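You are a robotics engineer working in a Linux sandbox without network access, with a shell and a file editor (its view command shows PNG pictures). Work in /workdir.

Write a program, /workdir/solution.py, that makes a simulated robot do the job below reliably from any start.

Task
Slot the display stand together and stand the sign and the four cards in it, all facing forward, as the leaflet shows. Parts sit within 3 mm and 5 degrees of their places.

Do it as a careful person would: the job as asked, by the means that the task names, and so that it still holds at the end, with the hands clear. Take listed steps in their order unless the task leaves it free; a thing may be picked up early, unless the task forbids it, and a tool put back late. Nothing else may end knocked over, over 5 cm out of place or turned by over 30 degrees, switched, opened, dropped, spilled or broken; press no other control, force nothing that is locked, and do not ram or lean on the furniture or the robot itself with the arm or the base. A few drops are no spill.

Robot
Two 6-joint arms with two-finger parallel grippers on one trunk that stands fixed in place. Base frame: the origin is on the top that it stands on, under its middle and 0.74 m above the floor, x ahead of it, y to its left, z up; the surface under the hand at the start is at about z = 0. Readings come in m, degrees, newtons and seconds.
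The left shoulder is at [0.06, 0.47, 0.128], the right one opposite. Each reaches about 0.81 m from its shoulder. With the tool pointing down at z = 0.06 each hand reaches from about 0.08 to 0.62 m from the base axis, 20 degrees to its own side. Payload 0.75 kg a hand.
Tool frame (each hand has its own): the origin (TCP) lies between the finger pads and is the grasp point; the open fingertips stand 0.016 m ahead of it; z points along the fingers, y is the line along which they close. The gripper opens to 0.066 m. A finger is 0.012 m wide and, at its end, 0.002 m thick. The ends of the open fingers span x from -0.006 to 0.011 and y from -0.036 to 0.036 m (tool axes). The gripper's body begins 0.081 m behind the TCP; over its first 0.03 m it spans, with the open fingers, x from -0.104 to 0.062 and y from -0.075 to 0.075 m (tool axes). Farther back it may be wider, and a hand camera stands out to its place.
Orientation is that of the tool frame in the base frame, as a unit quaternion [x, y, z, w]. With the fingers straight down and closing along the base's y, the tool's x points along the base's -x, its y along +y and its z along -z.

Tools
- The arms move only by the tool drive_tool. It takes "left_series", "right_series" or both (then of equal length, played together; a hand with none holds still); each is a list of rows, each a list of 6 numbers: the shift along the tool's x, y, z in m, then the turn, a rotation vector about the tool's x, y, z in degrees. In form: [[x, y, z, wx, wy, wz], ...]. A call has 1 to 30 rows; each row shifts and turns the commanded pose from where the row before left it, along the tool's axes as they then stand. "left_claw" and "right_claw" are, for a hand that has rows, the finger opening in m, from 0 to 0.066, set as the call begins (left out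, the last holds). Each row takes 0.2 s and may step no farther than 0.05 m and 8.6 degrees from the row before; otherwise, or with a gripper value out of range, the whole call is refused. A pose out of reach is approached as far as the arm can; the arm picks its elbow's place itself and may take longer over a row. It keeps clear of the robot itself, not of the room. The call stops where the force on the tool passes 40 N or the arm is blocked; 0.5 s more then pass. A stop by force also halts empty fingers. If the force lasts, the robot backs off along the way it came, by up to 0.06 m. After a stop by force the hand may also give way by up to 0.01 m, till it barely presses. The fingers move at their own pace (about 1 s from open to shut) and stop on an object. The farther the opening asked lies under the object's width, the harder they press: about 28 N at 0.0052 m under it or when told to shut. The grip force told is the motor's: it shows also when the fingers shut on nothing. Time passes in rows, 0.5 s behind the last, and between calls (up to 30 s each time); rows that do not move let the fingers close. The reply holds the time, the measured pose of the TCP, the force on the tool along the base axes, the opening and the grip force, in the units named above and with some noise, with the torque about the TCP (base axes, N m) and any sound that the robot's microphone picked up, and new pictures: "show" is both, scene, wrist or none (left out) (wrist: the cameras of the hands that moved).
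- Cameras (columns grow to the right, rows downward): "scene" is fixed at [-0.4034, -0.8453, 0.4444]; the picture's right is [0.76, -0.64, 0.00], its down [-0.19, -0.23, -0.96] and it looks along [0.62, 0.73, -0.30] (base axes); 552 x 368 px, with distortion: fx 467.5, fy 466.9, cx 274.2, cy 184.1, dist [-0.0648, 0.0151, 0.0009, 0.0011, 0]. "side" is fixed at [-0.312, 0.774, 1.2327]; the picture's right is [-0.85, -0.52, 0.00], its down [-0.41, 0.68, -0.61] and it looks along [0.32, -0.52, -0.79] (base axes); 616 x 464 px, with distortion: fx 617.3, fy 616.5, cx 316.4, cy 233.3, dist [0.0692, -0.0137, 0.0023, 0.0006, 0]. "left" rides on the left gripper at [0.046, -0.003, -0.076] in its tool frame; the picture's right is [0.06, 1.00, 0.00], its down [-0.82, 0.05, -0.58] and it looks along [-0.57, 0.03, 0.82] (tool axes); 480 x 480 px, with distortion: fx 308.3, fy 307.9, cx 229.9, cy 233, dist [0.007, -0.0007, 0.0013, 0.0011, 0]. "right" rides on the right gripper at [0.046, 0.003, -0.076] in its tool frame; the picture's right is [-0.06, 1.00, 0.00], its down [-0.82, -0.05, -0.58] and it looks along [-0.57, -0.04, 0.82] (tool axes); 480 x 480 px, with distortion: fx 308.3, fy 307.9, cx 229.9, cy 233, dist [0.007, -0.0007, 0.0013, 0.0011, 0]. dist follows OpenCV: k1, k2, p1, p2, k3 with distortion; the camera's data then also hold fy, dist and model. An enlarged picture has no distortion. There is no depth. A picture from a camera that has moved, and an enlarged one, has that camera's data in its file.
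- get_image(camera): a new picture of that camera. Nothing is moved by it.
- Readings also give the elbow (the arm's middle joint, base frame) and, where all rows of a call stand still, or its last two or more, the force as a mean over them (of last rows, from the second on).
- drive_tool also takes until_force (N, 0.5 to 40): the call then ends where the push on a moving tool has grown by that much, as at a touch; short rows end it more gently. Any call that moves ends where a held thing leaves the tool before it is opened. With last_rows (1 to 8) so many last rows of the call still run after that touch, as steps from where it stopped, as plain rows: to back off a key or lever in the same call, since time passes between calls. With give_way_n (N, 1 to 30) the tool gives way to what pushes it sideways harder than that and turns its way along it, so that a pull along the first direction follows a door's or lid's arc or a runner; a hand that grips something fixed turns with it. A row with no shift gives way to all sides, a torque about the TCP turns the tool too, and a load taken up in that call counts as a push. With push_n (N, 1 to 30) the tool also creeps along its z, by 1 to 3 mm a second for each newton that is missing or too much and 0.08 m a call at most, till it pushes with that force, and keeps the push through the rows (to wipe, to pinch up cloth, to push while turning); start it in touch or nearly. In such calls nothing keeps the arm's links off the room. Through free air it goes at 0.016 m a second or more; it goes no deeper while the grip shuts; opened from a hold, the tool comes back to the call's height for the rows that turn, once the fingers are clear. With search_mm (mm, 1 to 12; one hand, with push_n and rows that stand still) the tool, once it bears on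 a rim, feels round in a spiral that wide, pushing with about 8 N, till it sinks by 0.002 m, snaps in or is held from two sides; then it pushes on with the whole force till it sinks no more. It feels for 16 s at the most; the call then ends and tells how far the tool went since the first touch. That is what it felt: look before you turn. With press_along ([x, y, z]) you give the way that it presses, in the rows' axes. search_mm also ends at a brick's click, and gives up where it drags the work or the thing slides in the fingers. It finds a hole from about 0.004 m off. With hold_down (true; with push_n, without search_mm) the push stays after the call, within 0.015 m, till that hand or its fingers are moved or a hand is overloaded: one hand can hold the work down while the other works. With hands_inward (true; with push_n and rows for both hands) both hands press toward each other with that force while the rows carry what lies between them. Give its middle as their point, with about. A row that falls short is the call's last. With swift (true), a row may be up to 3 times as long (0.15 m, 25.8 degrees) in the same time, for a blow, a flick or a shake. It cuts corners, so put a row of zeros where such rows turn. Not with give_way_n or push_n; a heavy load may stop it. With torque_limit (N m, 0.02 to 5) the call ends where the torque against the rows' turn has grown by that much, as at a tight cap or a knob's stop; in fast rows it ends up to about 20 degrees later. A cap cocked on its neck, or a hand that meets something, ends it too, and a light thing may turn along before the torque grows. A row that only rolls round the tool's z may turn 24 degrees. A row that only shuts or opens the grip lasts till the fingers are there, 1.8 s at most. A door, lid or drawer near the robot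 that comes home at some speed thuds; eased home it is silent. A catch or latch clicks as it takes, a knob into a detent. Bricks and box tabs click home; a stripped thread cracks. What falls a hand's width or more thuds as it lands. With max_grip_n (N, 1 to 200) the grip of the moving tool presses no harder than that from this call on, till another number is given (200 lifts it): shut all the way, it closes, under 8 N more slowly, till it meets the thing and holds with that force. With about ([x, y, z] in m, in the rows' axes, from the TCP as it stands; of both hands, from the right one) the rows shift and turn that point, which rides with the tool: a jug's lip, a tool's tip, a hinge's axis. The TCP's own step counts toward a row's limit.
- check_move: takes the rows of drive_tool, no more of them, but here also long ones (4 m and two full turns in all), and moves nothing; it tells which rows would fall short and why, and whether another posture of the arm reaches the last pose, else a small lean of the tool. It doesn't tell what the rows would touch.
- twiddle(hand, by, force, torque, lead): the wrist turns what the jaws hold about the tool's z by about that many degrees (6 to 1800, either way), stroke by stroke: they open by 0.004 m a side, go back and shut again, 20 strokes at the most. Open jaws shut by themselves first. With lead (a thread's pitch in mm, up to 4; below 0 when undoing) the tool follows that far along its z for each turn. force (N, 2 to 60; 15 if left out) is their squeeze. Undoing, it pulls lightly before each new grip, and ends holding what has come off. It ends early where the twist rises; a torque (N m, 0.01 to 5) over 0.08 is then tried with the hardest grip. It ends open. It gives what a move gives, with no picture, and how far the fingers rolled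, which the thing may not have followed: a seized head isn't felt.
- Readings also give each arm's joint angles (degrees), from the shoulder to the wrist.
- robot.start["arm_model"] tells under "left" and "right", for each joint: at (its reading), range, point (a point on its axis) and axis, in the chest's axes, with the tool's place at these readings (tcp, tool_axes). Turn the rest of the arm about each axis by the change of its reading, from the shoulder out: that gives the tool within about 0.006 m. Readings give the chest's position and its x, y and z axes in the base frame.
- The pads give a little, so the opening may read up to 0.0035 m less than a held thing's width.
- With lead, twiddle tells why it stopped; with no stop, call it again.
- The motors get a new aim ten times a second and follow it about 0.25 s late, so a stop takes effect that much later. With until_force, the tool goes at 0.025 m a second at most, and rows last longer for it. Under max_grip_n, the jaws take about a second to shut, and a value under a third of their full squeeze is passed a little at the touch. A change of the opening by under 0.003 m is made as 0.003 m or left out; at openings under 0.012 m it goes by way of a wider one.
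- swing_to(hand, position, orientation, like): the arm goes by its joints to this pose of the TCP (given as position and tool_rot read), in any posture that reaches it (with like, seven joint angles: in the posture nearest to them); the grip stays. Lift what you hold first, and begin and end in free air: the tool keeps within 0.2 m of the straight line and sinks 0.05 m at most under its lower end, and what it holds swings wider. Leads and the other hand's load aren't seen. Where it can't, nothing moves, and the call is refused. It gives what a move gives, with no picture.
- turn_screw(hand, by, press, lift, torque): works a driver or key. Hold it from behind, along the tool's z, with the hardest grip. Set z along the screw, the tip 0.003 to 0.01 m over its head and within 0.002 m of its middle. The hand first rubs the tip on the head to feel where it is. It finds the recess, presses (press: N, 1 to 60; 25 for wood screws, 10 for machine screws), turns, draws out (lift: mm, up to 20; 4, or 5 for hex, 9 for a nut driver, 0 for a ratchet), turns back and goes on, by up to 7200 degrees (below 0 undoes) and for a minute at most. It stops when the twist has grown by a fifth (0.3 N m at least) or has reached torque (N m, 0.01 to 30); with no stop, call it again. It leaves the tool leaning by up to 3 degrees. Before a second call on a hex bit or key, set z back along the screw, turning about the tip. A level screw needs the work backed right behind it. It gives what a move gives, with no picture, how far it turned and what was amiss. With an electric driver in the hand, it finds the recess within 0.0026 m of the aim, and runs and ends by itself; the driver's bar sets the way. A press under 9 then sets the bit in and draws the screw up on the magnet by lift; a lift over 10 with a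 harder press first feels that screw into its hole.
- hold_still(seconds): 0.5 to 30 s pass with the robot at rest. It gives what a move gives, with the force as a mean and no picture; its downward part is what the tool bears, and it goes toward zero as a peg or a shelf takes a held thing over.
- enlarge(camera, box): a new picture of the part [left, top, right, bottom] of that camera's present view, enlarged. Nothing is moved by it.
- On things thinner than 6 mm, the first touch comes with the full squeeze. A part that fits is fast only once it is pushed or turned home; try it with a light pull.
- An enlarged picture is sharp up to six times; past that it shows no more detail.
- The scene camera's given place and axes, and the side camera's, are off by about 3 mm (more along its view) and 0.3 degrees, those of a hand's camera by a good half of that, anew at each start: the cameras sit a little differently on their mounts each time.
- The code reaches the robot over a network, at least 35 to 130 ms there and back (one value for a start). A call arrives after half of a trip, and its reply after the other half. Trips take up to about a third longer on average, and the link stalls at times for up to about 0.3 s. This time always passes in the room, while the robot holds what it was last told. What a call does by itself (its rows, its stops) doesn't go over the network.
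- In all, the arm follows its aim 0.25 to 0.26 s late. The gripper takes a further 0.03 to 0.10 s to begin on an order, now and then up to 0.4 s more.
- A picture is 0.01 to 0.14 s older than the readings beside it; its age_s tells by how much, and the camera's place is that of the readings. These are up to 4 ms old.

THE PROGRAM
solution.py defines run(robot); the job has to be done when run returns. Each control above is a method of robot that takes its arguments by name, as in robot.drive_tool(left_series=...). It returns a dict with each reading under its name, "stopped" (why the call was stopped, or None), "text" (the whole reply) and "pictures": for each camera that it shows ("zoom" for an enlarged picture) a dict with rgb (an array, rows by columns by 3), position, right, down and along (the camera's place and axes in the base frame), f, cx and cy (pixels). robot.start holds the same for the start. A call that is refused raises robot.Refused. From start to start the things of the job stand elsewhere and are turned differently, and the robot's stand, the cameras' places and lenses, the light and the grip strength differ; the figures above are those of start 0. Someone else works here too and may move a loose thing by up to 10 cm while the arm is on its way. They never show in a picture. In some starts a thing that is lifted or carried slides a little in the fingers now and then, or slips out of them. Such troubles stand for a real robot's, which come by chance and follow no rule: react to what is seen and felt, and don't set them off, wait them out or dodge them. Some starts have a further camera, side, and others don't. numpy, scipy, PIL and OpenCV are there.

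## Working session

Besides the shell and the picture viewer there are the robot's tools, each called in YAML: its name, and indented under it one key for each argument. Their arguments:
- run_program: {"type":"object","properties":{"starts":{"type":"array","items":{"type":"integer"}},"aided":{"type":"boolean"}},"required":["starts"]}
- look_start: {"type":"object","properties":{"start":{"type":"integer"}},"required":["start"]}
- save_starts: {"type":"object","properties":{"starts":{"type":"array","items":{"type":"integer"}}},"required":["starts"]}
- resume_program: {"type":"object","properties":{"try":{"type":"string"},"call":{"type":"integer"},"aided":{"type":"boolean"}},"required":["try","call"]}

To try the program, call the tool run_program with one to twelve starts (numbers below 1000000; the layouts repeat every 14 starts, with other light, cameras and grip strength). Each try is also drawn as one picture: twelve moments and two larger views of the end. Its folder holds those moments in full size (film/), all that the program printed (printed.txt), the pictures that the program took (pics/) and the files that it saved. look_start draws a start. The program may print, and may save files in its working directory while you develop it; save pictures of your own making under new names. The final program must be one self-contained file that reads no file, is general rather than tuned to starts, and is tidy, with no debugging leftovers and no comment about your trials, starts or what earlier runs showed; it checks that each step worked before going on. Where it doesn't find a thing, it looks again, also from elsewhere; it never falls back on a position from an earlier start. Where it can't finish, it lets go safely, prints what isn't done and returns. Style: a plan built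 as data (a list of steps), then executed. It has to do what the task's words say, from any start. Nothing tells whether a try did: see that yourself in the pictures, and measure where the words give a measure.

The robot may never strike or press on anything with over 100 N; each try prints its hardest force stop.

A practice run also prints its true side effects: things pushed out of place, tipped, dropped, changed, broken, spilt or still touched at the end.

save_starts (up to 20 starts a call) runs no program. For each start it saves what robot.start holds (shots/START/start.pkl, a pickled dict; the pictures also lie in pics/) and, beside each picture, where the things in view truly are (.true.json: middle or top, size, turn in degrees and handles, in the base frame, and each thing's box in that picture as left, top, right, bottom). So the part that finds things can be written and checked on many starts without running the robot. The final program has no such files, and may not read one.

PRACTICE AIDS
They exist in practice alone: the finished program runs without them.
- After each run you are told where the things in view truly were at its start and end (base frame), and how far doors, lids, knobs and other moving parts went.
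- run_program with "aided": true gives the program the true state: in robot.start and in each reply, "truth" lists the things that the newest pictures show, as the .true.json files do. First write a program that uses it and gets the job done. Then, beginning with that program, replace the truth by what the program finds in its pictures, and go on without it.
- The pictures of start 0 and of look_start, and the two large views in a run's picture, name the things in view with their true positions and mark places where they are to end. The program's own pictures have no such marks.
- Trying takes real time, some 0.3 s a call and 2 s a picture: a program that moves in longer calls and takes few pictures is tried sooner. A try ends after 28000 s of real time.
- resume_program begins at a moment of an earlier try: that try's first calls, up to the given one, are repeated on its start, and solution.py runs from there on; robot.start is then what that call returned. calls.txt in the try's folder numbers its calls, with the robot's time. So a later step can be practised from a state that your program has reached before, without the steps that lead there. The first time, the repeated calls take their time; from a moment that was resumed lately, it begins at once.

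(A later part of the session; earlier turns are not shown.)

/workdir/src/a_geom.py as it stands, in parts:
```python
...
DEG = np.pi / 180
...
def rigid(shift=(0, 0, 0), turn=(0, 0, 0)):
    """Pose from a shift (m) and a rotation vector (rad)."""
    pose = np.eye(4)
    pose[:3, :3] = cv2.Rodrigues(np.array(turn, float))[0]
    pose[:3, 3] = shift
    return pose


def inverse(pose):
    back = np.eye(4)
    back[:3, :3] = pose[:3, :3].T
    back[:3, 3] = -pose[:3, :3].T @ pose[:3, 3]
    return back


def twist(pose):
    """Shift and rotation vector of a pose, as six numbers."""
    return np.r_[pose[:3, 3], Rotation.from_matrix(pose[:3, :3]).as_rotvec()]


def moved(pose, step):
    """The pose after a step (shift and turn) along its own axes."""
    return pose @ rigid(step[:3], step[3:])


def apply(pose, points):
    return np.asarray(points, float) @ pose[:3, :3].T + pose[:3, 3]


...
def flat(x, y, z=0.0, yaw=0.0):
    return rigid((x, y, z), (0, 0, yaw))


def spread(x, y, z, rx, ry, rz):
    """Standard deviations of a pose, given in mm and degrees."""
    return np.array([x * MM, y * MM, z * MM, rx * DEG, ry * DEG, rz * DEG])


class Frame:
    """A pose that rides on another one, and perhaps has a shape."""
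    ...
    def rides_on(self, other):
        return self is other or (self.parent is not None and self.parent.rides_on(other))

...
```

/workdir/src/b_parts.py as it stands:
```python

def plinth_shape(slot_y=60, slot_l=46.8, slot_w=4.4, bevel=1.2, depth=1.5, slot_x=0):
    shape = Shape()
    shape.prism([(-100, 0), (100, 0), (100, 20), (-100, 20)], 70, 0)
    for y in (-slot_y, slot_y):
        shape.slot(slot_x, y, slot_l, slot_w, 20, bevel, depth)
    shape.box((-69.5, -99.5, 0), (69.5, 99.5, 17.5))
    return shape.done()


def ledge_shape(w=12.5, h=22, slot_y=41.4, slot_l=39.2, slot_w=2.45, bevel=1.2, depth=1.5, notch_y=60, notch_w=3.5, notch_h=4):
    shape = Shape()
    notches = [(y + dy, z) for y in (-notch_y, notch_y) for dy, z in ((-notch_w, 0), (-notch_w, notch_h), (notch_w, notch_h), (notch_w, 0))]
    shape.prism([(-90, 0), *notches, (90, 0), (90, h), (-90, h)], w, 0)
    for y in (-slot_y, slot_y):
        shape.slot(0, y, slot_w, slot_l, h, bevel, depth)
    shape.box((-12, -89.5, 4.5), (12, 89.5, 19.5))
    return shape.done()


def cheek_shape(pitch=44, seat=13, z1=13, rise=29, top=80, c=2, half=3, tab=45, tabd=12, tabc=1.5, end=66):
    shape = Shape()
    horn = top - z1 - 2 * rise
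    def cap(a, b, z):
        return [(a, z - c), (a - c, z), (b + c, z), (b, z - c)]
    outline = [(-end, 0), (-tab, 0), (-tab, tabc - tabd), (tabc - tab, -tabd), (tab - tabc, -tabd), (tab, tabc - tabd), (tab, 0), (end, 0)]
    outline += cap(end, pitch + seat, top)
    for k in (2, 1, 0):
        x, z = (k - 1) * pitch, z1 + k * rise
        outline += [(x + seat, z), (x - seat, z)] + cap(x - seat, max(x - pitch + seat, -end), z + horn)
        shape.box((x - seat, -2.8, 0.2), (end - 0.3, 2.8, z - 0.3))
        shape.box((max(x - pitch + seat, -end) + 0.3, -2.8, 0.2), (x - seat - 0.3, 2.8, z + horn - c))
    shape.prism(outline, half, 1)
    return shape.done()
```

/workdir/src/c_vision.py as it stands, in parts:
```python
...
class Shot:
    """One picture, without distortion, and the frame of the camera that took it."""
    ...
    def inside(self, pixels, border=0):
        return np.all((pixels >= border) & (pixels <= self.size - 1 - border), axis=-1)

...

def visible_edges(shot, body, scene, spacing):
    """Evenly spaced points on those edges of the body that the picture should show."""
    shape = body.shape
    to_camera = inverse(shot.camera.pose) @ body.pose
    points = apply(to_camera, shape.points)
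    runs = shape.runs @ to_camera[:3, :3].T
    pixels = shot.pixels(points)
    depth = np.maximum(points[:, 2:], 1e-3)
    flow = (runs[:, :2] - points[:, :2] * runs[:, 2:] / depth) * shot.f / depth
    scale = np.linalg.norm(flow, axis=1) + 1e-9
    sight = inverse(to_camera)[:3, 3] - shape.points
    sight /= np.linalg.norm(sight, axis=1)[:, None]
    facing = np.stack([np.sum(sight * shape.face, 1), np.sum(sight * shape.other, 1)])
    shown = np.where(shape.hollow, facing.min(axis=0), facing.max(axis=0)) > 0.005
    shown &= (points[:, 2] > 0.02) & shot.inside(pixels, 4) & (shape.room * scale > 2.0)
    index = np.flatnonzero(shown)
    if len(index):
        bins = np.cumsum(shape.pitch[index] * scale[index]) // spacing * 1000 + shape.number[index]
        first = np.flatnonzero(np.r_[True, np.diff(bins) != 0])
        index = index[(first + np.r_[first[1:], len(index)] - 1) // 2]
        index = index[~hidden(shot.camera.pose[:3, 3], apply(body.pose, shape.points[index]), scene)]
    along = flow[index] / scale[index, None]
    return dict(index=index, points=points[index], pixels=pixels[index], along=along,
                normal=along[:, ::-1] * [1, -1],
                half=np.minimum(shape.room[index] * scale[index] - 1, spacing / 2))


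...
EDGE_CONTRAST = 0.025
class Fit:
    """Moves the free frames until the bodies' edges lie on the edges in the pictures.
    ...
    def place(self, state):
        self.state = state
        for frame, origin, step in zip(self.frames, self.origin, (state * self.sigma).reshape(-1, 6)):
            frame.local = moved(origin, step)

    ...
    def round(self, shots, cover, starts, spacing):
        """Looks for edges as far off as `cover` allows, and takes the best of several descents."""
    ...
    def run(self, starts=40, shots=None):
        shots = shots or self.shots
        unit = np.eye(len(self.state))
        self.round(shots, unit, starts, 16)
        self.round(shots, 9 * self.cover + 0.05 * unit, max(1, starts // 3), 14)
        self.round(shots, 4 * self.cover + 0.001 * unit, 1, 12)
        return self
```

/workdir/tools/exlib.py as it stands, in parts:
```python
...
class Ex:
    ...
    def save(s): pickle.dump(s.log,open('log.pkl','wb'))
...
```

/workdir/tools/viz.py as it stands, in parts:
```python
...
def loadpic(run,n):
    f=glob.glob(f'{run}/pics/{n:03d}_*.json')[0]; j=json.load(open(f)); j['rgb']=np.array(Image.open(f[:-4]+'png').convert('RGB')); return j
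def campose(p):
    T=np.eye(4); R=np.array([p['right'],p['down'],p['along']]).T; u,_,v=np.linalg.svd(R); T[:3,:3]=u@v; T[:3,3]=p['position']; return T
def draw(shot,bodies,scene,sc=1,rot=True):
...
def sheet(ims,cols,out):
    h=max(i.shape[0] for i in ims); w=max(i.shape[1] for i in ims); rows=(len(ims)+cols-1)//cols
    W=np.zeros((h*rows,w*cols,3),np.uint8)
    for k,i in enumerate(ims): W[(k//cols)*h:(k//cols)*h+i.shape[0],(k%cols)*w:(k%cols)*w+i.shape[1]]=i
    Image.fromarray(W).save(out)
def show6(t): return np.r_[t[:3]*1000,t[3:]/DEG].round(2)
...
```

run_program:
  starts: [3,10]
  aided: true

```text
start 3: the program ran to its end; ended at 169 s after 145 calls; force stops 0; side effects: none; picture: runs/007_start3/film.png
truly, at the start (base frame, m): oak plinth middle [0.179, 0.002, 0.01], turned -87.0 degrees; stepped cheek middle [0.191, 0.281, 0.054], turned -86.0 degrees; stepped cheek middle [0.195, 0.211, 0.054], turned -86.0 degrees; slotted ledge middle [-0.019, 0.236, 0.019], turned -85.0 degrees; slotted ledge middle [0.038, 0.236, 0.019], turned -88.0 degrees; slotted ledge middle [0.094, 0.235, 0.019], turned -85.0 degrees; green stall card middle [0.072, -0.312, 0.061], turned -93.0 degrees; pink stall card middle [0.007, -0.202, 0.061], turned -93.0 degrees; purple stall card middle [0.002, -0.308, 0.061], turned -93.0 degrees; yellow stall card middle [0.077, -0.206, 0.061], turned -93.0 degrees; stall sign middle [0.148, -0.262, 0.069], turned -93.0 degrees; lantern post middle [0.305, -0.517, 0.065], turned -90.0 degrees; purple lantern panel middle [0.356, -0.545, 0.057], turned -90.0 degrees; green lantern panel middle [0.39, -0.545, 0.057], turned -90.0 degrees; lantern post middle [0.305, -0.573, 0.065], turned -90.0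 degrees; lantern post middle [0.25, -0.517, 0.065], turned -90.0 degrees
truly, at the end (base frame, m): oak plinth middle [0.179, 0.002, 0.01], turned -87.0 degrees; stepped cheek middle [0.191, 0.281, 0.054], turned -86.0 degrees; stepped cheek middle [0.195, 0.211, 0.054], turned -86.0 degrees; slotted ledge middle [-0.019, 0.236, 0.019], turned -85.0 degrees; slotted ledge middle [0.038, 0.236, 0.019], turned -88.0 degrees; slotted ledge middle [0.094, 0.235, 0.019], turned -85.0 degrees; green stall card middle [0.072, -0.312, 0.061], turned -93.0 degrees; pink stall card middle [0.007, -0.202, 0.061], turned -93.0 degrees; purple stall card middle [0.002, -0.308, 0.061], turned -93.0 degrees; yellow stall card middle [0.077, -0.206, 0.061], turned -93.0 degrees; stall sign middle [0.148, -0.262, 0.069], turned -93.0 degrees; crescent type block middle [0.249, 0.429, 0.02], turned -86.0 degrees; letter a type block middle [0.313, 0.429, 0.02], turned -93.0 degrees; stall card rack middle [0.076, -0.259, 0.01], turned -93.0 degrees; letter a type block middle [0.249, 0.495, 0.02], turned 82.0 degrees; letter b type block middle [0.377, 0.429, 0.02], turned -96.0 degrees

start 10: the program ran to its end; ended at 166 s after 145 calls; force stops 0; side effects: none; picture: runs/007_start10/film.png
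truly, at the start (base frame, m): oak plinth middle [0.165, -0.002, 0.01], turned -86.0 degrees; stepped cheek middle [0.212, 0.28, 0.054], turned -88.0 degrees; stepped cheek middle [0.215, 0.21, 0.054], turned -88.0 degrees; slotted ledge middle [0.002, 0.242, 0.019], turned -87.0 degrees; slotted ledge middle [0.058, 0.24, 0.019], turned -90.0 degrees; slotted ledge middle [0.114, 0.238, 0.019], turned -87.0 degrees; green stall card middle [0.097, -0.294, 0.061], turned -89.0 degrees; pink stall card middle [0.024, -0.189, 0.061], turned -89.0 degrees; purple stall card middle [0.027, -0.295, 0.061], turned -89.0 degrees; yellow stall card middle [0.094, -0.188, 0.061], turned -89.0 degrees; stall sign middle [0.169, -0.239, 0.069], turned -89.0 degrees; lantern post middle [0.305, -0.517, 0.065], turned -90.0 degrees; green lantern panel middle [0.39, -0.545, 0.057], turned -90.0 degrees; purple lantern panel middle [0.356, -0.545, 0.057], turned -90.0 degrees; letter i type block middle [0.377, 0.495, 0.02], turned -98.0 degrees; purple lantern panel middle [0.424, -0.545, 0.057], turned -90.0 degrees
truly, at the end (base frame, m): oak plinth middle [0.165, -0.002, 0.01], turned -86.0 degrees; stepped cheek middle [0.212, 0.28, 0.054], turned -88.0 degrees; stepped cheek middle [0.215, 0.21, 0.054], turned -88.0 degrees; slotted ledge middle [0.002, 0.242, 0.019], turned -87.0 degrees; slotted ledge middle [0.058, 0.24, 0.019], turned -90.0 degrees; slotted ledge middle [0.114, 0.238, 0.019], turned -87.0 degrees; green stall card middle [0.097, -0.294, 0.061], turned -89.0 degrees; pink stall card middle [0.024, -0.189, 0.061], turned -89.0 degrees; purple stall card middle [0.027, -0.295, 0.061], turned -89.0 degrees; yellow stall card middle [0.094, -0.188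, 0.061], turned -89.0 degrees; stall sign middle [0.169, -0.239, 0.069], turned -89.0 degrees; crescent type block middle [0.249, 0.429, 0.02], turned -86.0 degrees; stall card rack middle [0.098, -0.24, 0.01], turned -89.0 degrees; letter a type block middle [0.313, 0.429, 0.02], turned -93.0 degrees; letter a type block middle [0.249, 0.495, 0.02], turned 82.0 degrees; letter b type block middle [0.377, 0.429, 0.02], turned -96.0 degrees
```

```bash
cd /workdir; cat >> src/c_vision.py <<'E'


def edge_maps(shot, tolerance):
    """For eight directions, how near each pixel is to an edge that runs that way."""
    image = cv2.GaussianBlur(shot.smooth, (0, 0), 0.8)
    dx, dy = (cv2.Sobel(image, -1, *order, scale=1 / 8) for order in ((1, 0), (0, 1)))
    xx, yy, xy = np.sum(dx * dx, 2), np.sum(dy * dy, 2), np.sum(dx * dy, 2)
    contrast = (xx + yy) / (image.mean(axis=2) + 60) ** 2
    strength = contrast / (contrast + (1.3 * EDGE_CONTRAST) ** 2)
    angle = 0.5 * np.arctan2(2 * xy, xx - yy)
    disc = cv2.getStructuringElement(cv2.MORPH_ELLIPSE, (int(tolerance) | 1,) * 2)
    maps = []
    for k in range(8):
        layer = cv2.blur(np.float32(strength * np.cos(angle - k * np.pi / 8) ** 16), (3, 3))
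        maps.append(cv2.GaussianBlur(cv2.dilate(layer, disc), (0, 0), tolerance / 3))
    maps = np.array(maps)
    return maps - 0.7 * maps.mean(axis=0)


def guesses(shot, bodies, frame, sigma, scene, count=20000, keep=8):
    """The likeliest poses of the frame, from a wide random search over one picture."""
    points, bins, weights = [], [], []
    for body in bodies:
        edges = visible_edges(shot, body, scene, 14, anywhere=True)
        line = body.shape.number[edges["index"]]
        points.append(apply(inverse(frame.pose) @ body.pose, body.shape.points[edges["index"]]))
        bins.append(np.arctan2(edges["normal"][:, 1], edges["normal"][:, 0]))
        weights.append(np.bincount(line)[line] ** -0.3 if len(line) else np.zeros(0))
    points, bins, weights = np.concatenate(points), np.concatenate(bins), np.concatenate(weights)
    if len(points) < 10:
        return [frame.local]
    random = np.random.default_rng(1)
    chosen = random.permutation(len(points))[:160]
    points, bins, weights = points[chosen], bins[chosen], weights[chosen]
    to_camera = inverse(shot.camera.pose) @ frame.pose
    sign = -1 if shot.camera.rides_on(frame) else 1

    def view(states):
        steps = states * sigma
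        turns = Rotation.from_rotvec(sign * steps[:, 3:]).as_matrix()
        shifts = steps[:, :3] if sign > 0 else -np.einsum("nij,nj->ni", turns, steps[:, :3])
        turns, shifts = np.float32(to_camera[:3, :3] @ turns), np.float32(apply(to_camera, shifts))
        return shot.pixels(np.float32(points) @ turns.transpose(0, 2, 1) + shifts[:, None])

    def rate(states, maps):
        scores = []
        for part in np.array_split(states, len(states) // 4000 + 1):
            pixels = view(part)
            roll = sign * (part * sigma)[:, 3:] @ to_camera[2, :3]
            layer = np.rint((bins + roll[:, None]) * 8 / np.pi).astype(int) % 8
            u, v = np.moveaxis(np.clip(pixels + 0.5, 0, shot.size - 1).astype(int), 2, 0)
            found = np.where(shot.inside(pixels), maps[layer, v, u], 0.1)
            scores.append(found @ weights / weights.sum() - 0.002 * np.sum(part ** 2, 1))
        return np.concatenate(scores)

    def distinct(states, scores, number, gap):
        order = np.argsort(-scores)[:40 * number]
        pixels, kept = view(states[order]), []
        for i in range(len(order)):
            if not kept or np.linalg.norm(pixels[kept] - pixels[i], axis=2).mean(axis=1).min() > gap:
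                kept.append(i)
                if len(kept) == number:
                    break
        return states[order[kept]]

    coarse, fine = edge_maps(shot, 13), edge_maps(shot, 5)
    states = random.standard_normal((count, 6)) * 1.2
    states[0] = 0
    states = distinct(states, rate(states, coarse), 5 * keep, 8)
    effect = np.sqrt(np.mean(np.sum((view(0.01 * np.eye(6)) - view(np.zeros((1, 6)))) ** 2, 2), 1)) / 0.01
    for maps, step in ((coarse, 6), (coarse, 4), (fine, 3), (fine, 2), (fine, 1.5)):
        trials = states[:, None] + random.standard_normal((len(states), 50, 6)) * np.minimum(step / (effect + 1e-6), 0.5)
        trials[:, 0] = states
        scores = rate(trials.reshape(-1, 6), maps).reshape(len(states), -1)
        states, scores = trials[np.arange(len(states)), scores.argmax(axis=1)], scores.max(axis=1)
    return [moved(frame.local, state * sigma) for state in distinct(states, scores, keep, 5)]


def search(shot, bodies, frame, sigma, free, scene, count=20000):
    """Fits the picture from each guess at the frame's pose, and keeps the best."""
    before = {other: other.local for other in (frame, *free)}
    best = None
    for guess in guesses(shot, bodies, frame, sigma, scene, count):
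        for other, local in before.items():
            other.local = local
        frame.local = guess
        fit = Fit([shot], bodies, free, scene).run(8)
        if best is None or fit.score > best.score:
            best = fit
    best.place(best.state)
    return best
E
python3 - <<'E'
import re
s=open('/workdir/src/c_vision.py').read()
s=s.replace("def visible_edges(shot, body, scene, spacing):","def visible_edges(shot, body, scene, spacing, anywhere=False):")
s=s.replace("shot.inside(pixels, 4) &","shot.inside(pixels, -60 if anywhere else 4) &")
open('/workdir/src/c_vision.py','w').write(s)
s=open('/workdir/src/b_parts.py').read()
s=s.replace("slot_l=46.8, slot_w=4.4, bevel=1.2, depth=1.5","slot_l=46.65, slot_w=4.45, bevel=1.2, depth=1.8")
s=s.replace("w=12.5, h=22, slot_y=41.4, slot_l=39.2, slot_w=2.45, bevel=1.2, depth=1.5, notch_y=60, notch_w=3.5, notch_h=4","w=12.55, h=21.9, slot_y=41, slot_l=38.85, slot_w=2.45, bevel=1.2, depth=1.8, notch_y=60, notch_w=3.4, notch_h=4.8")
s=s.replace("z1=13, rise=29, top=80, c=2, half=3, tab=45, tabd=12","z1=12, rise=30, top=80, c=1.5, half=3, tab=45, tabd=11.5")
open('/workdir/src/b_parts.py','w').write(s)
E
cat > scratch/f3.py <<'E'
for f in ('src/a_geom.py','src/b_parts.py','src/c_vision.py','tools/viz.py'): exec(open(f).read())
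import pickle,sys,time,os
S=int(sys.argv[1]); run=f'runs/007_start{S}'
PL,LE,CH=plinth_shape(),ledge_shape(),cheek_shape()
tr=json.load(open(f'shots/{S}/pics/000_scene.true.json'))['things']
scene=[]
for t in tr:
    k={'oak plinth':(PL,0),'stepped cheek':(CH,.020),'slotted ledge':(LE,.008)}.get(t['name'])
    if k: scene.append(Frame(None,flat(*t['centre'][:2],k[1],(t['yaw']+90)*DEG),k[0]))
log=pickle.load(open(run+'/log.pkl','rb'))
fs=sorted(glob.glob(run+'/pics/*.json'))[4:]
ent=[l for l in log if l[4]]
print(len(fs),len(ent))
out=[];ims=[];last={}
for f,l in zip(fs,ent):
    n=int(os.path.basename(f)[:3]); p=loadpic(run,n); h=list(l[4])[0]
    T0=campose(p); cam=Frame(None,T0); s=Shot(p,cam); t=time.time()
    if h in last and np.linalg.norm(last[h][0][:3,3]-T0[:3,3])<0.02:
        cam.local=T0@last[h][1]; fit=Fit([s],scene[:1],{cam:spread(1,1,1,.5,.5,.5)},scene).run()
    else:
        fit=search(s,scene,cam,spread(7,7,7,3,3,4),{cam:spread(4,4,4,1.5,1.5,1.5)},scene)
        fit=Fit([s],scene,{cam:spread(2,2,2,1,1,1),**{b:spread(.4,.4,.01,.01,.01,.3) for b in scene[1:]}},scene).run(); 
        for fr,o in zip(fit.frames[1:],fit.origin[1:]): fr.local=o
        print(n,h,show6(twist(inverse(T0)@cam.local)),[round(v,2) for v in fit.support.values()],round(time.time()-t,2))
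        ims.append(draw(s,scene,scene)); 
    last[h]=(T0,inverse(T0)@cam.local)
    out.append((n,h,T0,cam.local.copy(),l[3],l[5][h],fit.score))
pickle.dump(out,open(f'scratch/err{S}.pkl','wb'))
sheet(ims,6,'scratch/m.png'); Image.open('scratch/m.png').resize((1920,960)).save('scratch/m.png')
E
python3 scratch/f3.py 3; python3 scratch/f3.py 10
```

```text
71 71
3 left [ 2.86 -2.18  6.75 -3.25 -0.87  5.66] [0.61, 0.15, 0.33, 0.0, 0.0, 0.76] 1.19
6 left [ 5.42 -1.19  7.16 -3.2  -1.73  6.76] [0.54, 0.0, 0.21, 0.0, 0.0, 0.75] 0.86
9 left [ 7.47 -1.75 -0.55  2.86 -0.73  6.12] [0.75, 0.0, 0.63, 0.76, 0.69, 0.72] 0.86
11 left [ 9.07 -1.62 -0.64  2.91 -1.74  6.91] [0.54, 0.0, 0.0, 0.0, 0.0, 0.0] 0.72
137 left [ 8.56 -2.44 -1.04  3.4  -2.58  6.58] [0.78, 0.0, 0.67, 0.78, 0.73, 0.69] 0.82
139 left [13.08 -0.15 -0.55  2.23 -0.59  6.56] [0.68, 0.7, 0.33, 0.61, 0.69, 0.69] 0.94
142 left [13.01 -1.33 -0.42  1.89 -1.38  7.71] [0.53, 0.6, 0.09, 0.59, 0.62, 0.73] 1.21
144 left [ 1.64  2.26  8.8  -3.87 -2.04  5.54] [0.18, 0.68, 0.6, 0.55, 0.74, 0.73] 1.21
147 left [ 4.36  2.44  7.02 -2.78 -1.09  6.6 ] [0.44, 0.66, 0.67, 0.0, 0.0, 0.5] 0.9
149 left [-2.01 -1.93  5.86 -3.79 -4.09  4.15] [0.6, 0.66, 0.58, 0.82, 0.65, 0.54] 1.06
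154 right [-1.57  5.82  4.36 -1.63 -2.26 -2.36] [0.58, 0.0, 0.0, 0.0, 0.0, 0.8] 0.78
156 right [-6.31  7.37  4.95 -1.19 -1.47 -2.36] [0.57, 0.0, 0.0, 0.0, 0.0, 0.0] 0.69
159 right [-8.13  0.1  -5.49  2.92 -0.13 -1.15] [0.76, 0.61, 0.5, 0.56, 0.76, 0.74] 0.81
161 right [-8.66 -1.64 -5.64  2.73  0.16 -1.45] [0.58, 0.58, 0.56, 0.28, 0.58, 0.64] 0.98
164 right [-8.11  0.17 -5.62  2.94 -0.12 -1.13] [0.76, 0.6, 0.53, 0.57, 0.76, 0.73] 0.83
166 right [-4.99 -2.08 -6.88  2.64  0.67 -1.15] [0.67, 0.61, 0.51, 0.58, 0.64, 0.69] 0.68
168 right [-1.63 -0.36 -7.69  1.48  2.57  0.6 ] [0.62, 0.2, 0.2, 0.57, 0.6, 0.59] 0.71
171 right [-12.14   3.34   1.3    0.84  -1.49  -2.19] [0.62, 0.21, 0.37, 0.0, 0.07, 0.11] 1.03
71 71
3 left [-3.8  -4.72 -5.22  0.95 -0.31 -2.64] [0.68, 0.36, 0.13, 0.81, 0.71, 0.78] 0.98
6 left [-3.35 -3.49 -4.93  0.88  0.   -3.17] [0.54, 0.05, 0.14, 0.0, 0.83, 0.65] 0.91
9 left [-7.83  0.    1.64 -2.38  0.77 -2.14] [0.75, 0.0, 0.0, 0.84, 0.71, 0.58] 0.89
11 left [-7.63  1.13  0.36 -1.93  1.21 -2.7 ] [0.61, 0.0, 0.0, 0.0, 0.0, 0.0] 0.75
137 left [-6.87  0.7   0.23 -2.31  1.7  -2.24] [0.78, 0.0, 0.68, 0.79, 0.73, 0.68] 1.18
139 left [-8.72 -0.16  1.7  -1.75  0.15 -2.72] [0.67, 0.75, 0.12, 0.64, 0.65, 0.76] 1.13
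142 left [-8.73 -1.02  0.61 -1.7   0.69 -3.12] [0.56, 0.0, 0.07, 0.72, 0.74, 0.63] 1.22
144 left [-3.86 -6.16 -5.1   1.47  0.55 -2.7 ] [0.15, 0.66, 0.61, 0.75, 0.76, 0.77] 1.03
147 left [-2.82 -4.8  -4.86  0.78 -0.34 -3.31] [0.45, 0.66, 0.59, 0.0, 0.58, 0.72] 1.02
149 left [ 1.49 -3.1  -4.78  1.98  1.36 -2.06] [0.57, 0.61, 0.44, 0.54, 0.46, 0.71] 1.01
154 right [-8.84  3.82  5.2   0.38 -1.97  0.88] [0.67, 0.0, 0.02, 0.0, 0.0, 0.79] 1.02
156 right [-5.13  5.11  4.86  0.65 -2.69  0.93] [0.6, 0.0, 0.0, 0.0, 0.0, 0.0] 0.91
159 right [-3.8  -6.14 -4.38  1.57 -0.29  2.52] [0.76, 0.69, 0.61, 0.7, 0.8, 0.84] 0.76
161 right [-4.88 -5.72 -5.04  1.62 -0.43  2.75] [0.64, 0.68, 0.63, 0.28, 0.7, 0.71] 0.99
164 right [-4.14 -6.14 -4.3   1.57 -0.22  2.58] [0.76, 0.7, 0.6, 0.72, 0.81, 0.83] 0.82
166 right [ 0.75 -6.37 -4.57  0.85 -0.42  2.64] [0.68, 0.66, 0.6, 0.75, 0.79, 0.83] 0.66
168 right [ 2.38 -5.53 -5.07 -1.04  0.45  3.15] [0.7, 0.25, 0.3, 0.66, 0.76, 0.72] 0.66
171 right [-8.04 -2.89  1.81  1.5  -1.74  1.61] [0.67, 0.24, 0.4, 0.0, 0.01, 0.05] 0.97
```

View /workdir/scratch/m.png

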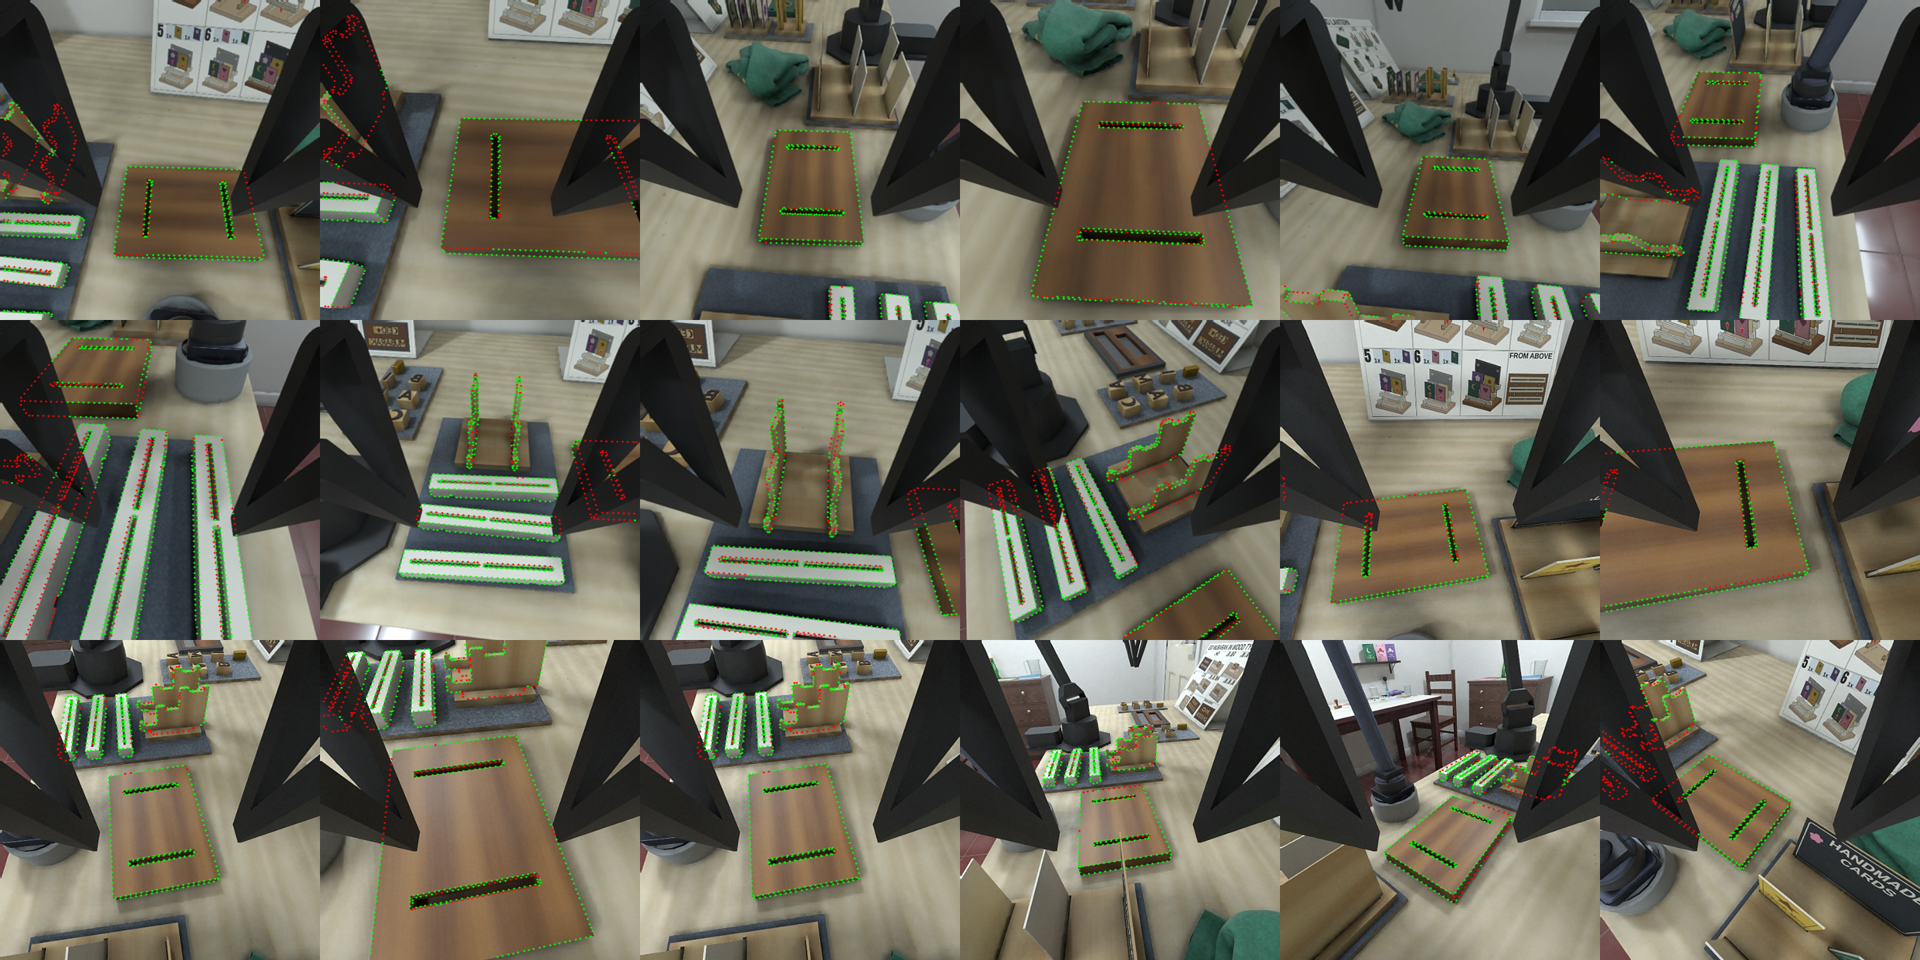

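```bash
cd /workdir; cat > scratch/f4.py <<'E'
for f in ('src/a_geom.py','tools/viz.py'): exec(open(f).read())
import pickle,sys
from scipy.optimize import least_squares
def T_of(p,q):
    T=np.eye(4); T[:3,:3]=Rotation.from_quat(q).as_matrix(); T[:3,3]=p; return T
J6=[0,1,3,4,5,6]
def fk(m,q):
    T=np.eye(4); ax=[]
    for j,a in zip(J6,q):
        p=np.array(m['point'][j]); w=np.array(m['axis'][j]); w/=np.linalg.norm(w)
        ax.append((apply(T,p),T[:3,:3]@w))
        R=rigid((0,0,0),w*(a-m['at'][j]*DEG)); R[:3,3]=p-R[:3,:3]@p; T=T@R
    T0=np.eye(4); u,_,v=np.linalg.svd(np.array(m['tool_axes']).T); T0[:3,:3]=u@v; T0[:3,3]=m['tcp']
    T=T@T0
    J=np.array([np.r_[T[:3,:3].T@np.cross(w,T[:3,3]-p),T[:3,:3].T@w] for p,w in ax]).T
    T[2,3]+=.128
    return T,J
for S in (3,10):
    out=pickle.load(open(f'scratch/err{S}.pkl','rb')); st=pickle.load(open(f'shots/{S}/start.pkl','rb'))
    for h in('left','right'):
        m=st['arm_model'][h]; O=[o for o in out if o[1]==h]
        M=[inverse(T_of(o[4][h+'_position'],o[4][h+'_tool_rot']))@o[2] for o in O]
        mount=moved(M[0],np.mean([twist(inverse(M[0])@x) for x in M],0)); print(h,'mount',mount[:3].ravel(), np.std([show6(twist(inverse(mount)@x)) for x in M],0))
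        Q=[np.array(o[4][h+'_joint angles'])[J6]*DEG for o in O]
        print('fk err',np.abs([show6(twist(inverse(fk(m,q)[0])@o[2]@inverse(mount))) for q,o in zip(Q,O)]).max(0))
        sel=list(range(len(O)))
        if h=='left':
            sel=sel[:4]+sel[-6:]
            if S==3:
              for k in range(3,len(O)-6):
                o=O[k]; rd=o[2]@inverse(mount); tr=o[3]@inverse(mount); J=fk(m,Q[k])[1]
                if k==3: rd0,tr0,c0=rd,tr,o[5]
                print(k,'cmd',(o[5]-c0)[:3,3]*1000,'read',((rd-rd0)[:3,3]*1000).round(1),'true-read',((tr-tr0-rd+rd0)[:3,3]*1000).round(2),show6(twist(inverse(rd)@tr)-twist(inverse(rd0)@tr0))[3:],'off',(np.linalg.solve(J,twist(inverse(rd)@o[5]))/DEG).round(2))
        def res(x,n):
            r=[]
            for k in sel:
                o=O[k]; rd=o[2]@inverse(mount); q=Q[k]; T,J=fk(m,q)
                dq=x[:6].copy()
                if n>0:
                    g=T[:3,:3].T@[0,0,-1]; dq[1:5]+=x[12:16]*(J[:3].T@g)[1:5]/.3
                pred=rd@inverse(T)@fk(m,q+dq)[0]@mount@rigid(x[6:9]*.1,x[9:12]*.01)
                r.append(show6x(twist(inverse(pred)@flat(x[16]*.1,x[17]*.1,0,x[18]*.1)@o[3]))*[1,1,1,3,3,3])
            return np.r_[np.ravel(r),x[6:]*30]
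        show6x=lambda t: np.r_[t[:3]*1000,t[3:]/DEG]
        for n in (0,1):
            R=least_squares(res,np.zeros(19),args=(n,)); print(S,h,n,'dq',R.x[:6]/DEG,'mount',R.x[6:9]*100,'sag',R.x[12:16]/DEG,'rms',np.sqrt(np.mean(R.fun[:6*len(sel)].reshape(-1,6)**2,0))/[1,1,1,3,3,3])
E
python3 scratch/f4.py
```

```text
left mount [ 0.061 -0.817 -0.574  0.047  0.998  0.05   0.035 -0.003 -0.    -0.575  0.818 -0.076] [0.179 0.186 0.164 0.047 0.049 0.047]
fk err [0.43 0.6  0.62 0.08 0.12 0.11]
3 cmd [0. 0. 0.] read [0. 0. 0.] true-read [0. 0. 0.] [0. 0. 0.] off [-0.06  0.5  -0.54  0.98 -0.16 -0.28]
4 cmd [2. 0. 0.] read [ 0.1  0.2 -1.5] true-read [ 0.15 -0.2   0.18] [ 0.06 -0.01 -0.01] off [-0.31  0.43 -0.75  0.99 -0.04 -0.55]
5 cmd [4. 0. 0.] read [ 2.   0.2 -3.1] true-read [-0.16 -0.18  0.28] [ 0.03 -0.03 -0.04] off [-0.31  0.22 -0.76  0.98 -0.01 -0.7 ]
6 cmd [6. 0. 0.] read [ 3.7  0.2 -3.1] true-read [-0.2  -0.23  0.01] [-0.01 -0.01 -0.  ] off [-0.35  0.25 -0.79  1.    0.02 -0.75]
7 cmd [8. 0. 0.] read [ 5.6  0.1 -3.5] true-read [-0.35 -0.04  0.05] [ 0.01  0.03 -0.02] off [-0.37  0.18 -0.78  0.99  0.04 -0.74]
8 cmd [10.  0.  0.] read [ 7.9 -1.  -3. ] true-read [-0.43 -0.23 -0.04] [-0.05  0.03  0.02] off [-0.38  0.1  -0.55  1.01  0.03 -0.76]
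9 cmd [12.  0.  0.] read [ 9.1 -0.9 -3. ] true-read [-0.5  -0.2  -0.01] [-0.03  0.06 -0.  ] off [-0.48  0.17 -0.66  1.01  0.09 -0.87]
10 cmd [14.  0.  0.] read [11.4 -0.5 -3.6] true-read [-0.49 -0.11 -0.07] [-0.05  0.06 -0.04] off [-0.41  0.13 -0.73  1.    0.13 -0.8 ]
11 cmd [12.  0.  0.] read [11.6 -0.9 -3.5] true-read [-0.52 -0.1  -0.05] [-0.04  0.05 -0.02] off [-0.15 -0.01 -0.5   1.01  0.07 -0.54]
12 cmd [10.  0.  0.] read [ 9.7 -1.5 -3.8] true-read [-0.37 -0.11  0.34] [-0.08  0.07 -0.  ] off [-0.17 -0.16 -0.33  1.02  0.03 -0.42]
13 cmd [8. 0. 0.] read [ 7.8 -2.1 -3.7] true-read [-0.37 -0.15  0.13] [-0.04  0.08  0.04] off [-0.19 -0.27 -0.15  1.04 -0.05 -0.44]
14 cmd [6. 0. 0.] read [ 6.5 -2.1 -4.1] true-read [-0.36 -0.22  0.09] [-0.06  0.05 -0.  ] off [-0.09 -0.37 -0.07  1.03 -0.1  -0.32]
15 cmd [4. 0. 0.] read [ 4.  -2.5 -4.5] true-read [-0.29 -0.36  0.18] [-0.05  0.03  0.02] off [-0.17 -0.46 -0.02  1.04 -0.1  -0.4 ]
16 cmd [2. 0. 0.] read [ 1.5 -2.5 -5.4] true-read [-0.23 -0.17  0.02] [-0.05  0.03  0.01] off [-0.24 -0.59 -0.01  1.03 -0.14 -0.46]
17 cmd [0. 0. 0.] read [ 0.1 -1.7 -6.7] true-read [-0.27 -0.23  0.14] [-0.09 -0.01 -0.01] off [-0.13 -0.7  -0.11  1.03 -0.13 -0.37]
18 cmd [0. 2. 0.] read [-0.4 -0.2 -8.6] true-read [-0.33 -0.11  0.4 ] [-0.09  0.02 -0.02] off [-0.22 -1.06  0.03  1.05 -0.19 -0.47]
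19 cmd [0. 4. 0.] read [ -1.    1.6 -10.5] true-read [-0.34 -0.07 -0.07] [-0.13  0.03 -0.01] off [-0.29 -1.35  0.07  1.03 -0.18 -0.55]
20 cmd [0. 6. 0.] read [ -1.5   4.  -13.7] true-read [-0.29  0.    0.02] [-0.13 -0.06  0.05] off [-0.35 -1.72 -0.04  1.02 -0.06 -0.58]
21 cmd [0. 8. 0.] read [ -2.    6.1 -14.9] true-read [-0.2  -0.29 -0.  ] [-0.11 -0.08  0.03] off [-0.42 -1.95  0.05  1.04 -0.18 -0.68]
22 cmd [ 0. 10.  0.] read [ -2.4   7.8 -15.6] true-read [-0.25 -0.11  0.14] [-0.15 -0.08  0.04] off [-0.48 -2.11  0.11  1.04 -0.2  -0.78]
23 cmd [ 0. 12.  0.] read [ -2.5   9.9 -14.9] true-read [-0.5  -0.19  0.13] [-0.17 -0.03  0.04] off [-0.49 -2.02  0.12  1.03 -0.27 -0.79]
24 cmd [ 0. 14.  0.] read [ -2.3  11.1 -15.4] true-read [-0.42 -0.27  0.29] [-0.17 -0.05  0.06] off [-0.5  -2.17  0.24  1.04 -0.21 -0.9 ]
25 cmd [ 0. 12.  0.] read [ -2.1  11.1 -15.1] true-read [-0.47 -0.21  0.3 ] [-0.17 -0.03  0.04] off [-0.41 -1.79 -0.26  1.05 -0.03 -0.84]
26 cmd [ 0. 10.  0.] read [ -2.   10.5 -14.3] true-read [-0.43 -0.21  0.31] [-0.18 -0.03  0.02] off [-0.35 -1.42 -0.65  1.06  0.11 -0.76]
27 cmd [0. 8. 0.] read [ -1.3   8.  -11.5] true-read [-0.33 -0.06 -0.05] [-0.13 -0.04  0.05] off [-0.28 -1.05 -0.62  1.06  0.15 -0.69]
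28 cmd [0. 6. 0.] read [-0.9  6.2 -9.2] true-read [-0.3  -0.08 -0.13] [-0.11 -0.09  0.03] off [-0.2  -0.68 -0.68  1.06  0.14 -0.59]
29 cmd [0. 4. 0.] read [-0.6  4.6 -7.2] true-read [-0.2  -0.22 -0.09] [-0.08 -0.1   0.02] off [-0.16 -0.32 -0.8   1.07  0.18 -0.52]
30 cmd [0. 2. 0.] read [-1.4  2.5 -5.2] true-read [ 0.09 -0.21 -0.26] [-0.06 -0.09  0.01] off [-0.28  0.03 -0.9   1.08  0.21 -0.53]
31 cmd [0. 0. 0.] read [-0.9  0.3 -3.4] true-read [-0.11 -0.01  0.  ] [-0.04 -0.04  0.  ] off [-0.21  0.2  -0.79  1.06  0.12 -0.46]
32 cmd [0. 0. 2.] read [-1.5 -0.4 -2. ] true-read [-0.2  -0.13  0.28] [-0.09  0.03 -0.06] off [-0.32  0.06 -0.71  1.09  0.16 -0.57]
33 cmd [0. 0. 4.] read [-1.2 -0.7 -0.8] true-read [-0.21 -0.22  0.32] [-0.06 -0.   -0.01] off [-0.29 -0.09 -0.64  1.08  0.18 -0.52]
34 cmd [0. 0. 6.] read [-1.6 -0.9  0.5] true-read [ 0.09 -0.08  0.29] [-0.08  0.01 -0.  ] off [-0.34 -0.25 -0.54  1.06  0.08 -0.58]
35 cmd [0. 0. 8.] read [-1.6 -0.9  2. ] true-read [ 0.02 -0.27  0.29] [-0.06  0.02 -0.05] off [-0.35 -0.34 -0.51  1.08  0.01 -0.58]
36 cmd [ 0.  0. 10.] read [-1.4 -1.1  3.1] true-read [-0.26 -0.01  0.18] [-0.08  0.06 -0.08] off [-0.34 -0.53 -0.41  1.08 -0.05 -0.55]
37 cmd [ 0.  0. 12.] read [-1.6 -0.9  3.8] true-read [-0.31 -0.04  0.13] [-0.16  0.04 -0.12] off [-0.35 -0.63 -0.52  1.08  0.08 -0.56]
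38 cmd [ 0.  0. 14.] read [-1.3 -1.5  5.7] true-read [-0.32 -0.3   0.32] [-0.11  0.03 -0.12] off [-0.33 -0.73 -0.39  1.08  0.05 -0.54]
39 cmd [ 0.  0. 12.] read [-1.3 -2.1  5.8] true-read [-0.25 -0.19  0.18] [-0.15  0.04 -0.08] off [-0.36 -0.63 -0.11  1.07 -0.19 -0.56]
40 cmd [ 0.  0. 10.] read [-1.2 -2.8  5.3] true-read [-0.24 -0.34  0.28] [-0.17  0.02 -0.1 ] off [-0.37 -0.5  -0.    1.08 -0.17 -0.57]
41 cmd [0. 0. 8.] read [-1.3 -2.5  3.7] true-read [-0.19 -0.41  0.07] [-0.16  0.02 -0.05] off [-0.37 -0.36 -0.12  1.07 -0.08 -0.58]
42 cmd [0. 0. 6.] read [-1.  -3.2  2.8] true-read [-0.19 -0.21  0.19] [-0.1   0.01 -0.04] off [-0.36 -0.32  0.04  1.08 -0.1  -0.57]
43 cmd [0. 0. 4.] read [-1.1 -3.3  2. ] true-read [-0.18 -0.37 -0.03] [-0.13  0.03 -0.03] off [-0.37 -0.18  0.05  1.07 -0.13 -0.55]
44 cmd [0. 0. 2.] read [-1.1 -3.2  0.7] true-read [-0.13 -0.48  0.21] [-0.1   0.03 -0.  ] off [-0.36 -0.07  0.04  1.09 -0.15 -0.59]
45 cmd [0. 0. 0.] read [-1.  -3.6 -0.3] true-read [-0.35 -0.16 -0.01] [-0.12  0.05  0.03] off [-0.36 -0.02  0.17  1.08 -0.23 -0.57]
46 cmd [0. 0. 0.] read [-1.1 -2.8 -2.3] true-read [-0.45 -0.42  0.18] [-0.14  0.03 -0.01] off [-0.35 -0.24  0.09  1.08 -0.32 -0.89]
47 cmd [0. 0. 0.] read [-0.8 -3.  -2.8] true-read [-0.63 -0.19  0.16] [-0.09  0.1  -0.02] off [-0.23 -0.31  0.1   0.9  -0.24 -0.36]
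48 cmd [0. 0. 0.] read [-0.5 -2.9 -3. ] true-read [-0.63 -0.15  0.21] [-0.1   0.12 -0.03] off [-0.23 -0.35  0.11  0.98 -0.24 -0.84]
49 cmd [0. 0. 0.] read [-1.  -3.1 -3.5] true-read [-0.45  0.    0.16] [-0.04  0.16 -0.01] off [-0.23 -0.37  0.05  0.82 -0.14 -0.47]
50 cmd [0. 0. 0.] read [-0.8 -2.8 -3.8] true-read [-0.45 -0.1   0.25] [-0.    0.18  0.01] off [-0.23 -0.39  0.02  0.9  -0.15 -1.01]
51 cmd [0. 0. 0.] read [-1.  -2.5 -4. ] true-read [-0.51 -0.24  0.18] [ 0.02  0.18 -0.02] off [-0.16 -0.37 -0.04  0.74 -0.16 -0.25]
52 cmd [0. 0. 0.] read [-0.6 -2.5 -4. ] true-read [-0.36 -0.01 -0.16] [-0.01  0.13  0.  ] off [-0.17 -0.41  0.01  0.85 -0.2  -0.2 ]
53 cmd [0. 0. 0.] read [-0.6 -2.8 -5. ] true-read [-0.19 -0.15  0.19] [0.   0.05 0.02] off [-0.18 -0.42 -0.17  0.87  0.15 -0.26]
54 cmd [0. 0. 0.] read [-0.4 -2.3 -5. ] true-read [-0.27 -0.1   0.11] [-0.03  0.06  0.  ] off [-0.18 -0.43 -0.17  0.93  0.02 -0.16]
55 cmd [0. 0. 0.] read [-1.1 -2.  -5.1] true-read [-0.36 -0.03  0.16] [-0.11  0.08 -0.04] off [-0.18 -0.44 -0.17  0.76 -0.1  -0.11]
56 cmd [0. 0. 0.] read [-1.1 -1.9 -5.5] true-read [-0.33 -0.06  0.16] [-0.12  0.06 -0.01] off [-0.15 -0.52 -0.13  0.72 -0.18 -0.12]
3 left 0 dq [ 0.797  0.484 -0.137 -3.385  1.957 -4.631] mount [-1.176 -1.963 -0.006] sag [0. 0. 0. 0.] rms [0.709 0.492 0.273 0.107 0.186 0.132]
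3 left 1 dq [ 0.79   0.605  0.397 -3.388  1.929 -4.636] mount [-1.204 -1.891 -0.12 ] sag [-0.091 -0.539 -0.065 -0.18 ] rms [0.726 0.43  0.228 0.102 0.174 0.13 ]
right mount [-0.059 -0.816 -0.575  0.046  0.998 -0.048 -0.034  0.003 -0.    -0.576  0.818 -0.075] [0.216 0.295 0.239 0.042 0.047 0.035]
fk err [0.44 0.25 0.38 0.08 0.07 0.09]
3 right 0 dq [-0.218 -0.112  0.639 -1.435  2.06  -1.024] mount [-0.59   2.523 -3.344] sag [ 0. -0.  0. -0.] rms [1.462 1.062 0.86  0.142 0.238 0.167]
3 right 1 dq [-0.165 -1.8    1.493 -1.42   1.951 -0.933] mount [-0.6    2.334 -3.531] sag [ 1.    -0.368  0.332  0.673] rms [0.957 0.874 1.067 0.153 0.171 0.155]
left mount [ 0.058 -0.817 -0.574  0.047  0.998  0.048  0.033 -0.003  0.    -0.575  0.818 -0.076] [0.19  0.233 0.193 0.047 0.041 0.056]
fk err [0.81 0.61 0.59 0.08 0.12 0.1 ]
10 left 0 dq [-0.04  -0.292  0.576  1.07  -2.141  2.164] mount [-0.199  0.33  -1.967] sag [ 0. -0.  0. -0.] rms [0.471 0.561 0.343 0.153 0.154 0.102]
10 left 1 dq [-0.055 -0.283  1.087  1.069 -2.154  2.149] mount [-0.21   0.359 -2.033] sag [-0.023 -0.49   0.173 -0.098] rms [0.449 0.532 0.329 0.145 0.152 0.101]
right mount [-0.061 -0.817 -0.574  0.046  0.998 -0.05  -0.035  0.003 -0.    -0.575  0.818 -0.075] [0.378 0.292 0.277 0.046 0.051 0.053]
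fk err [1.   0.64 0.36 0.05 0.08 0.06]
10 right 0 dq [-0.701 -0.303  0.373  0.775  1.602  1.589] mount [-1.022 -1.274  1.394] sag [ 0. -0. -0.  0.] rms [1.402 0.767 0.973 0.226 0.291 0.215]
10 right 1 dq [-0.705  0.026 -0.484  0.754  1.649  1.573] mount [-1.03  -1.166  1.481] sag [-0.123  0.644 -0.638 -0.088] rms [1.339 0.72  0.978 0.228 0.287 0.232]
```

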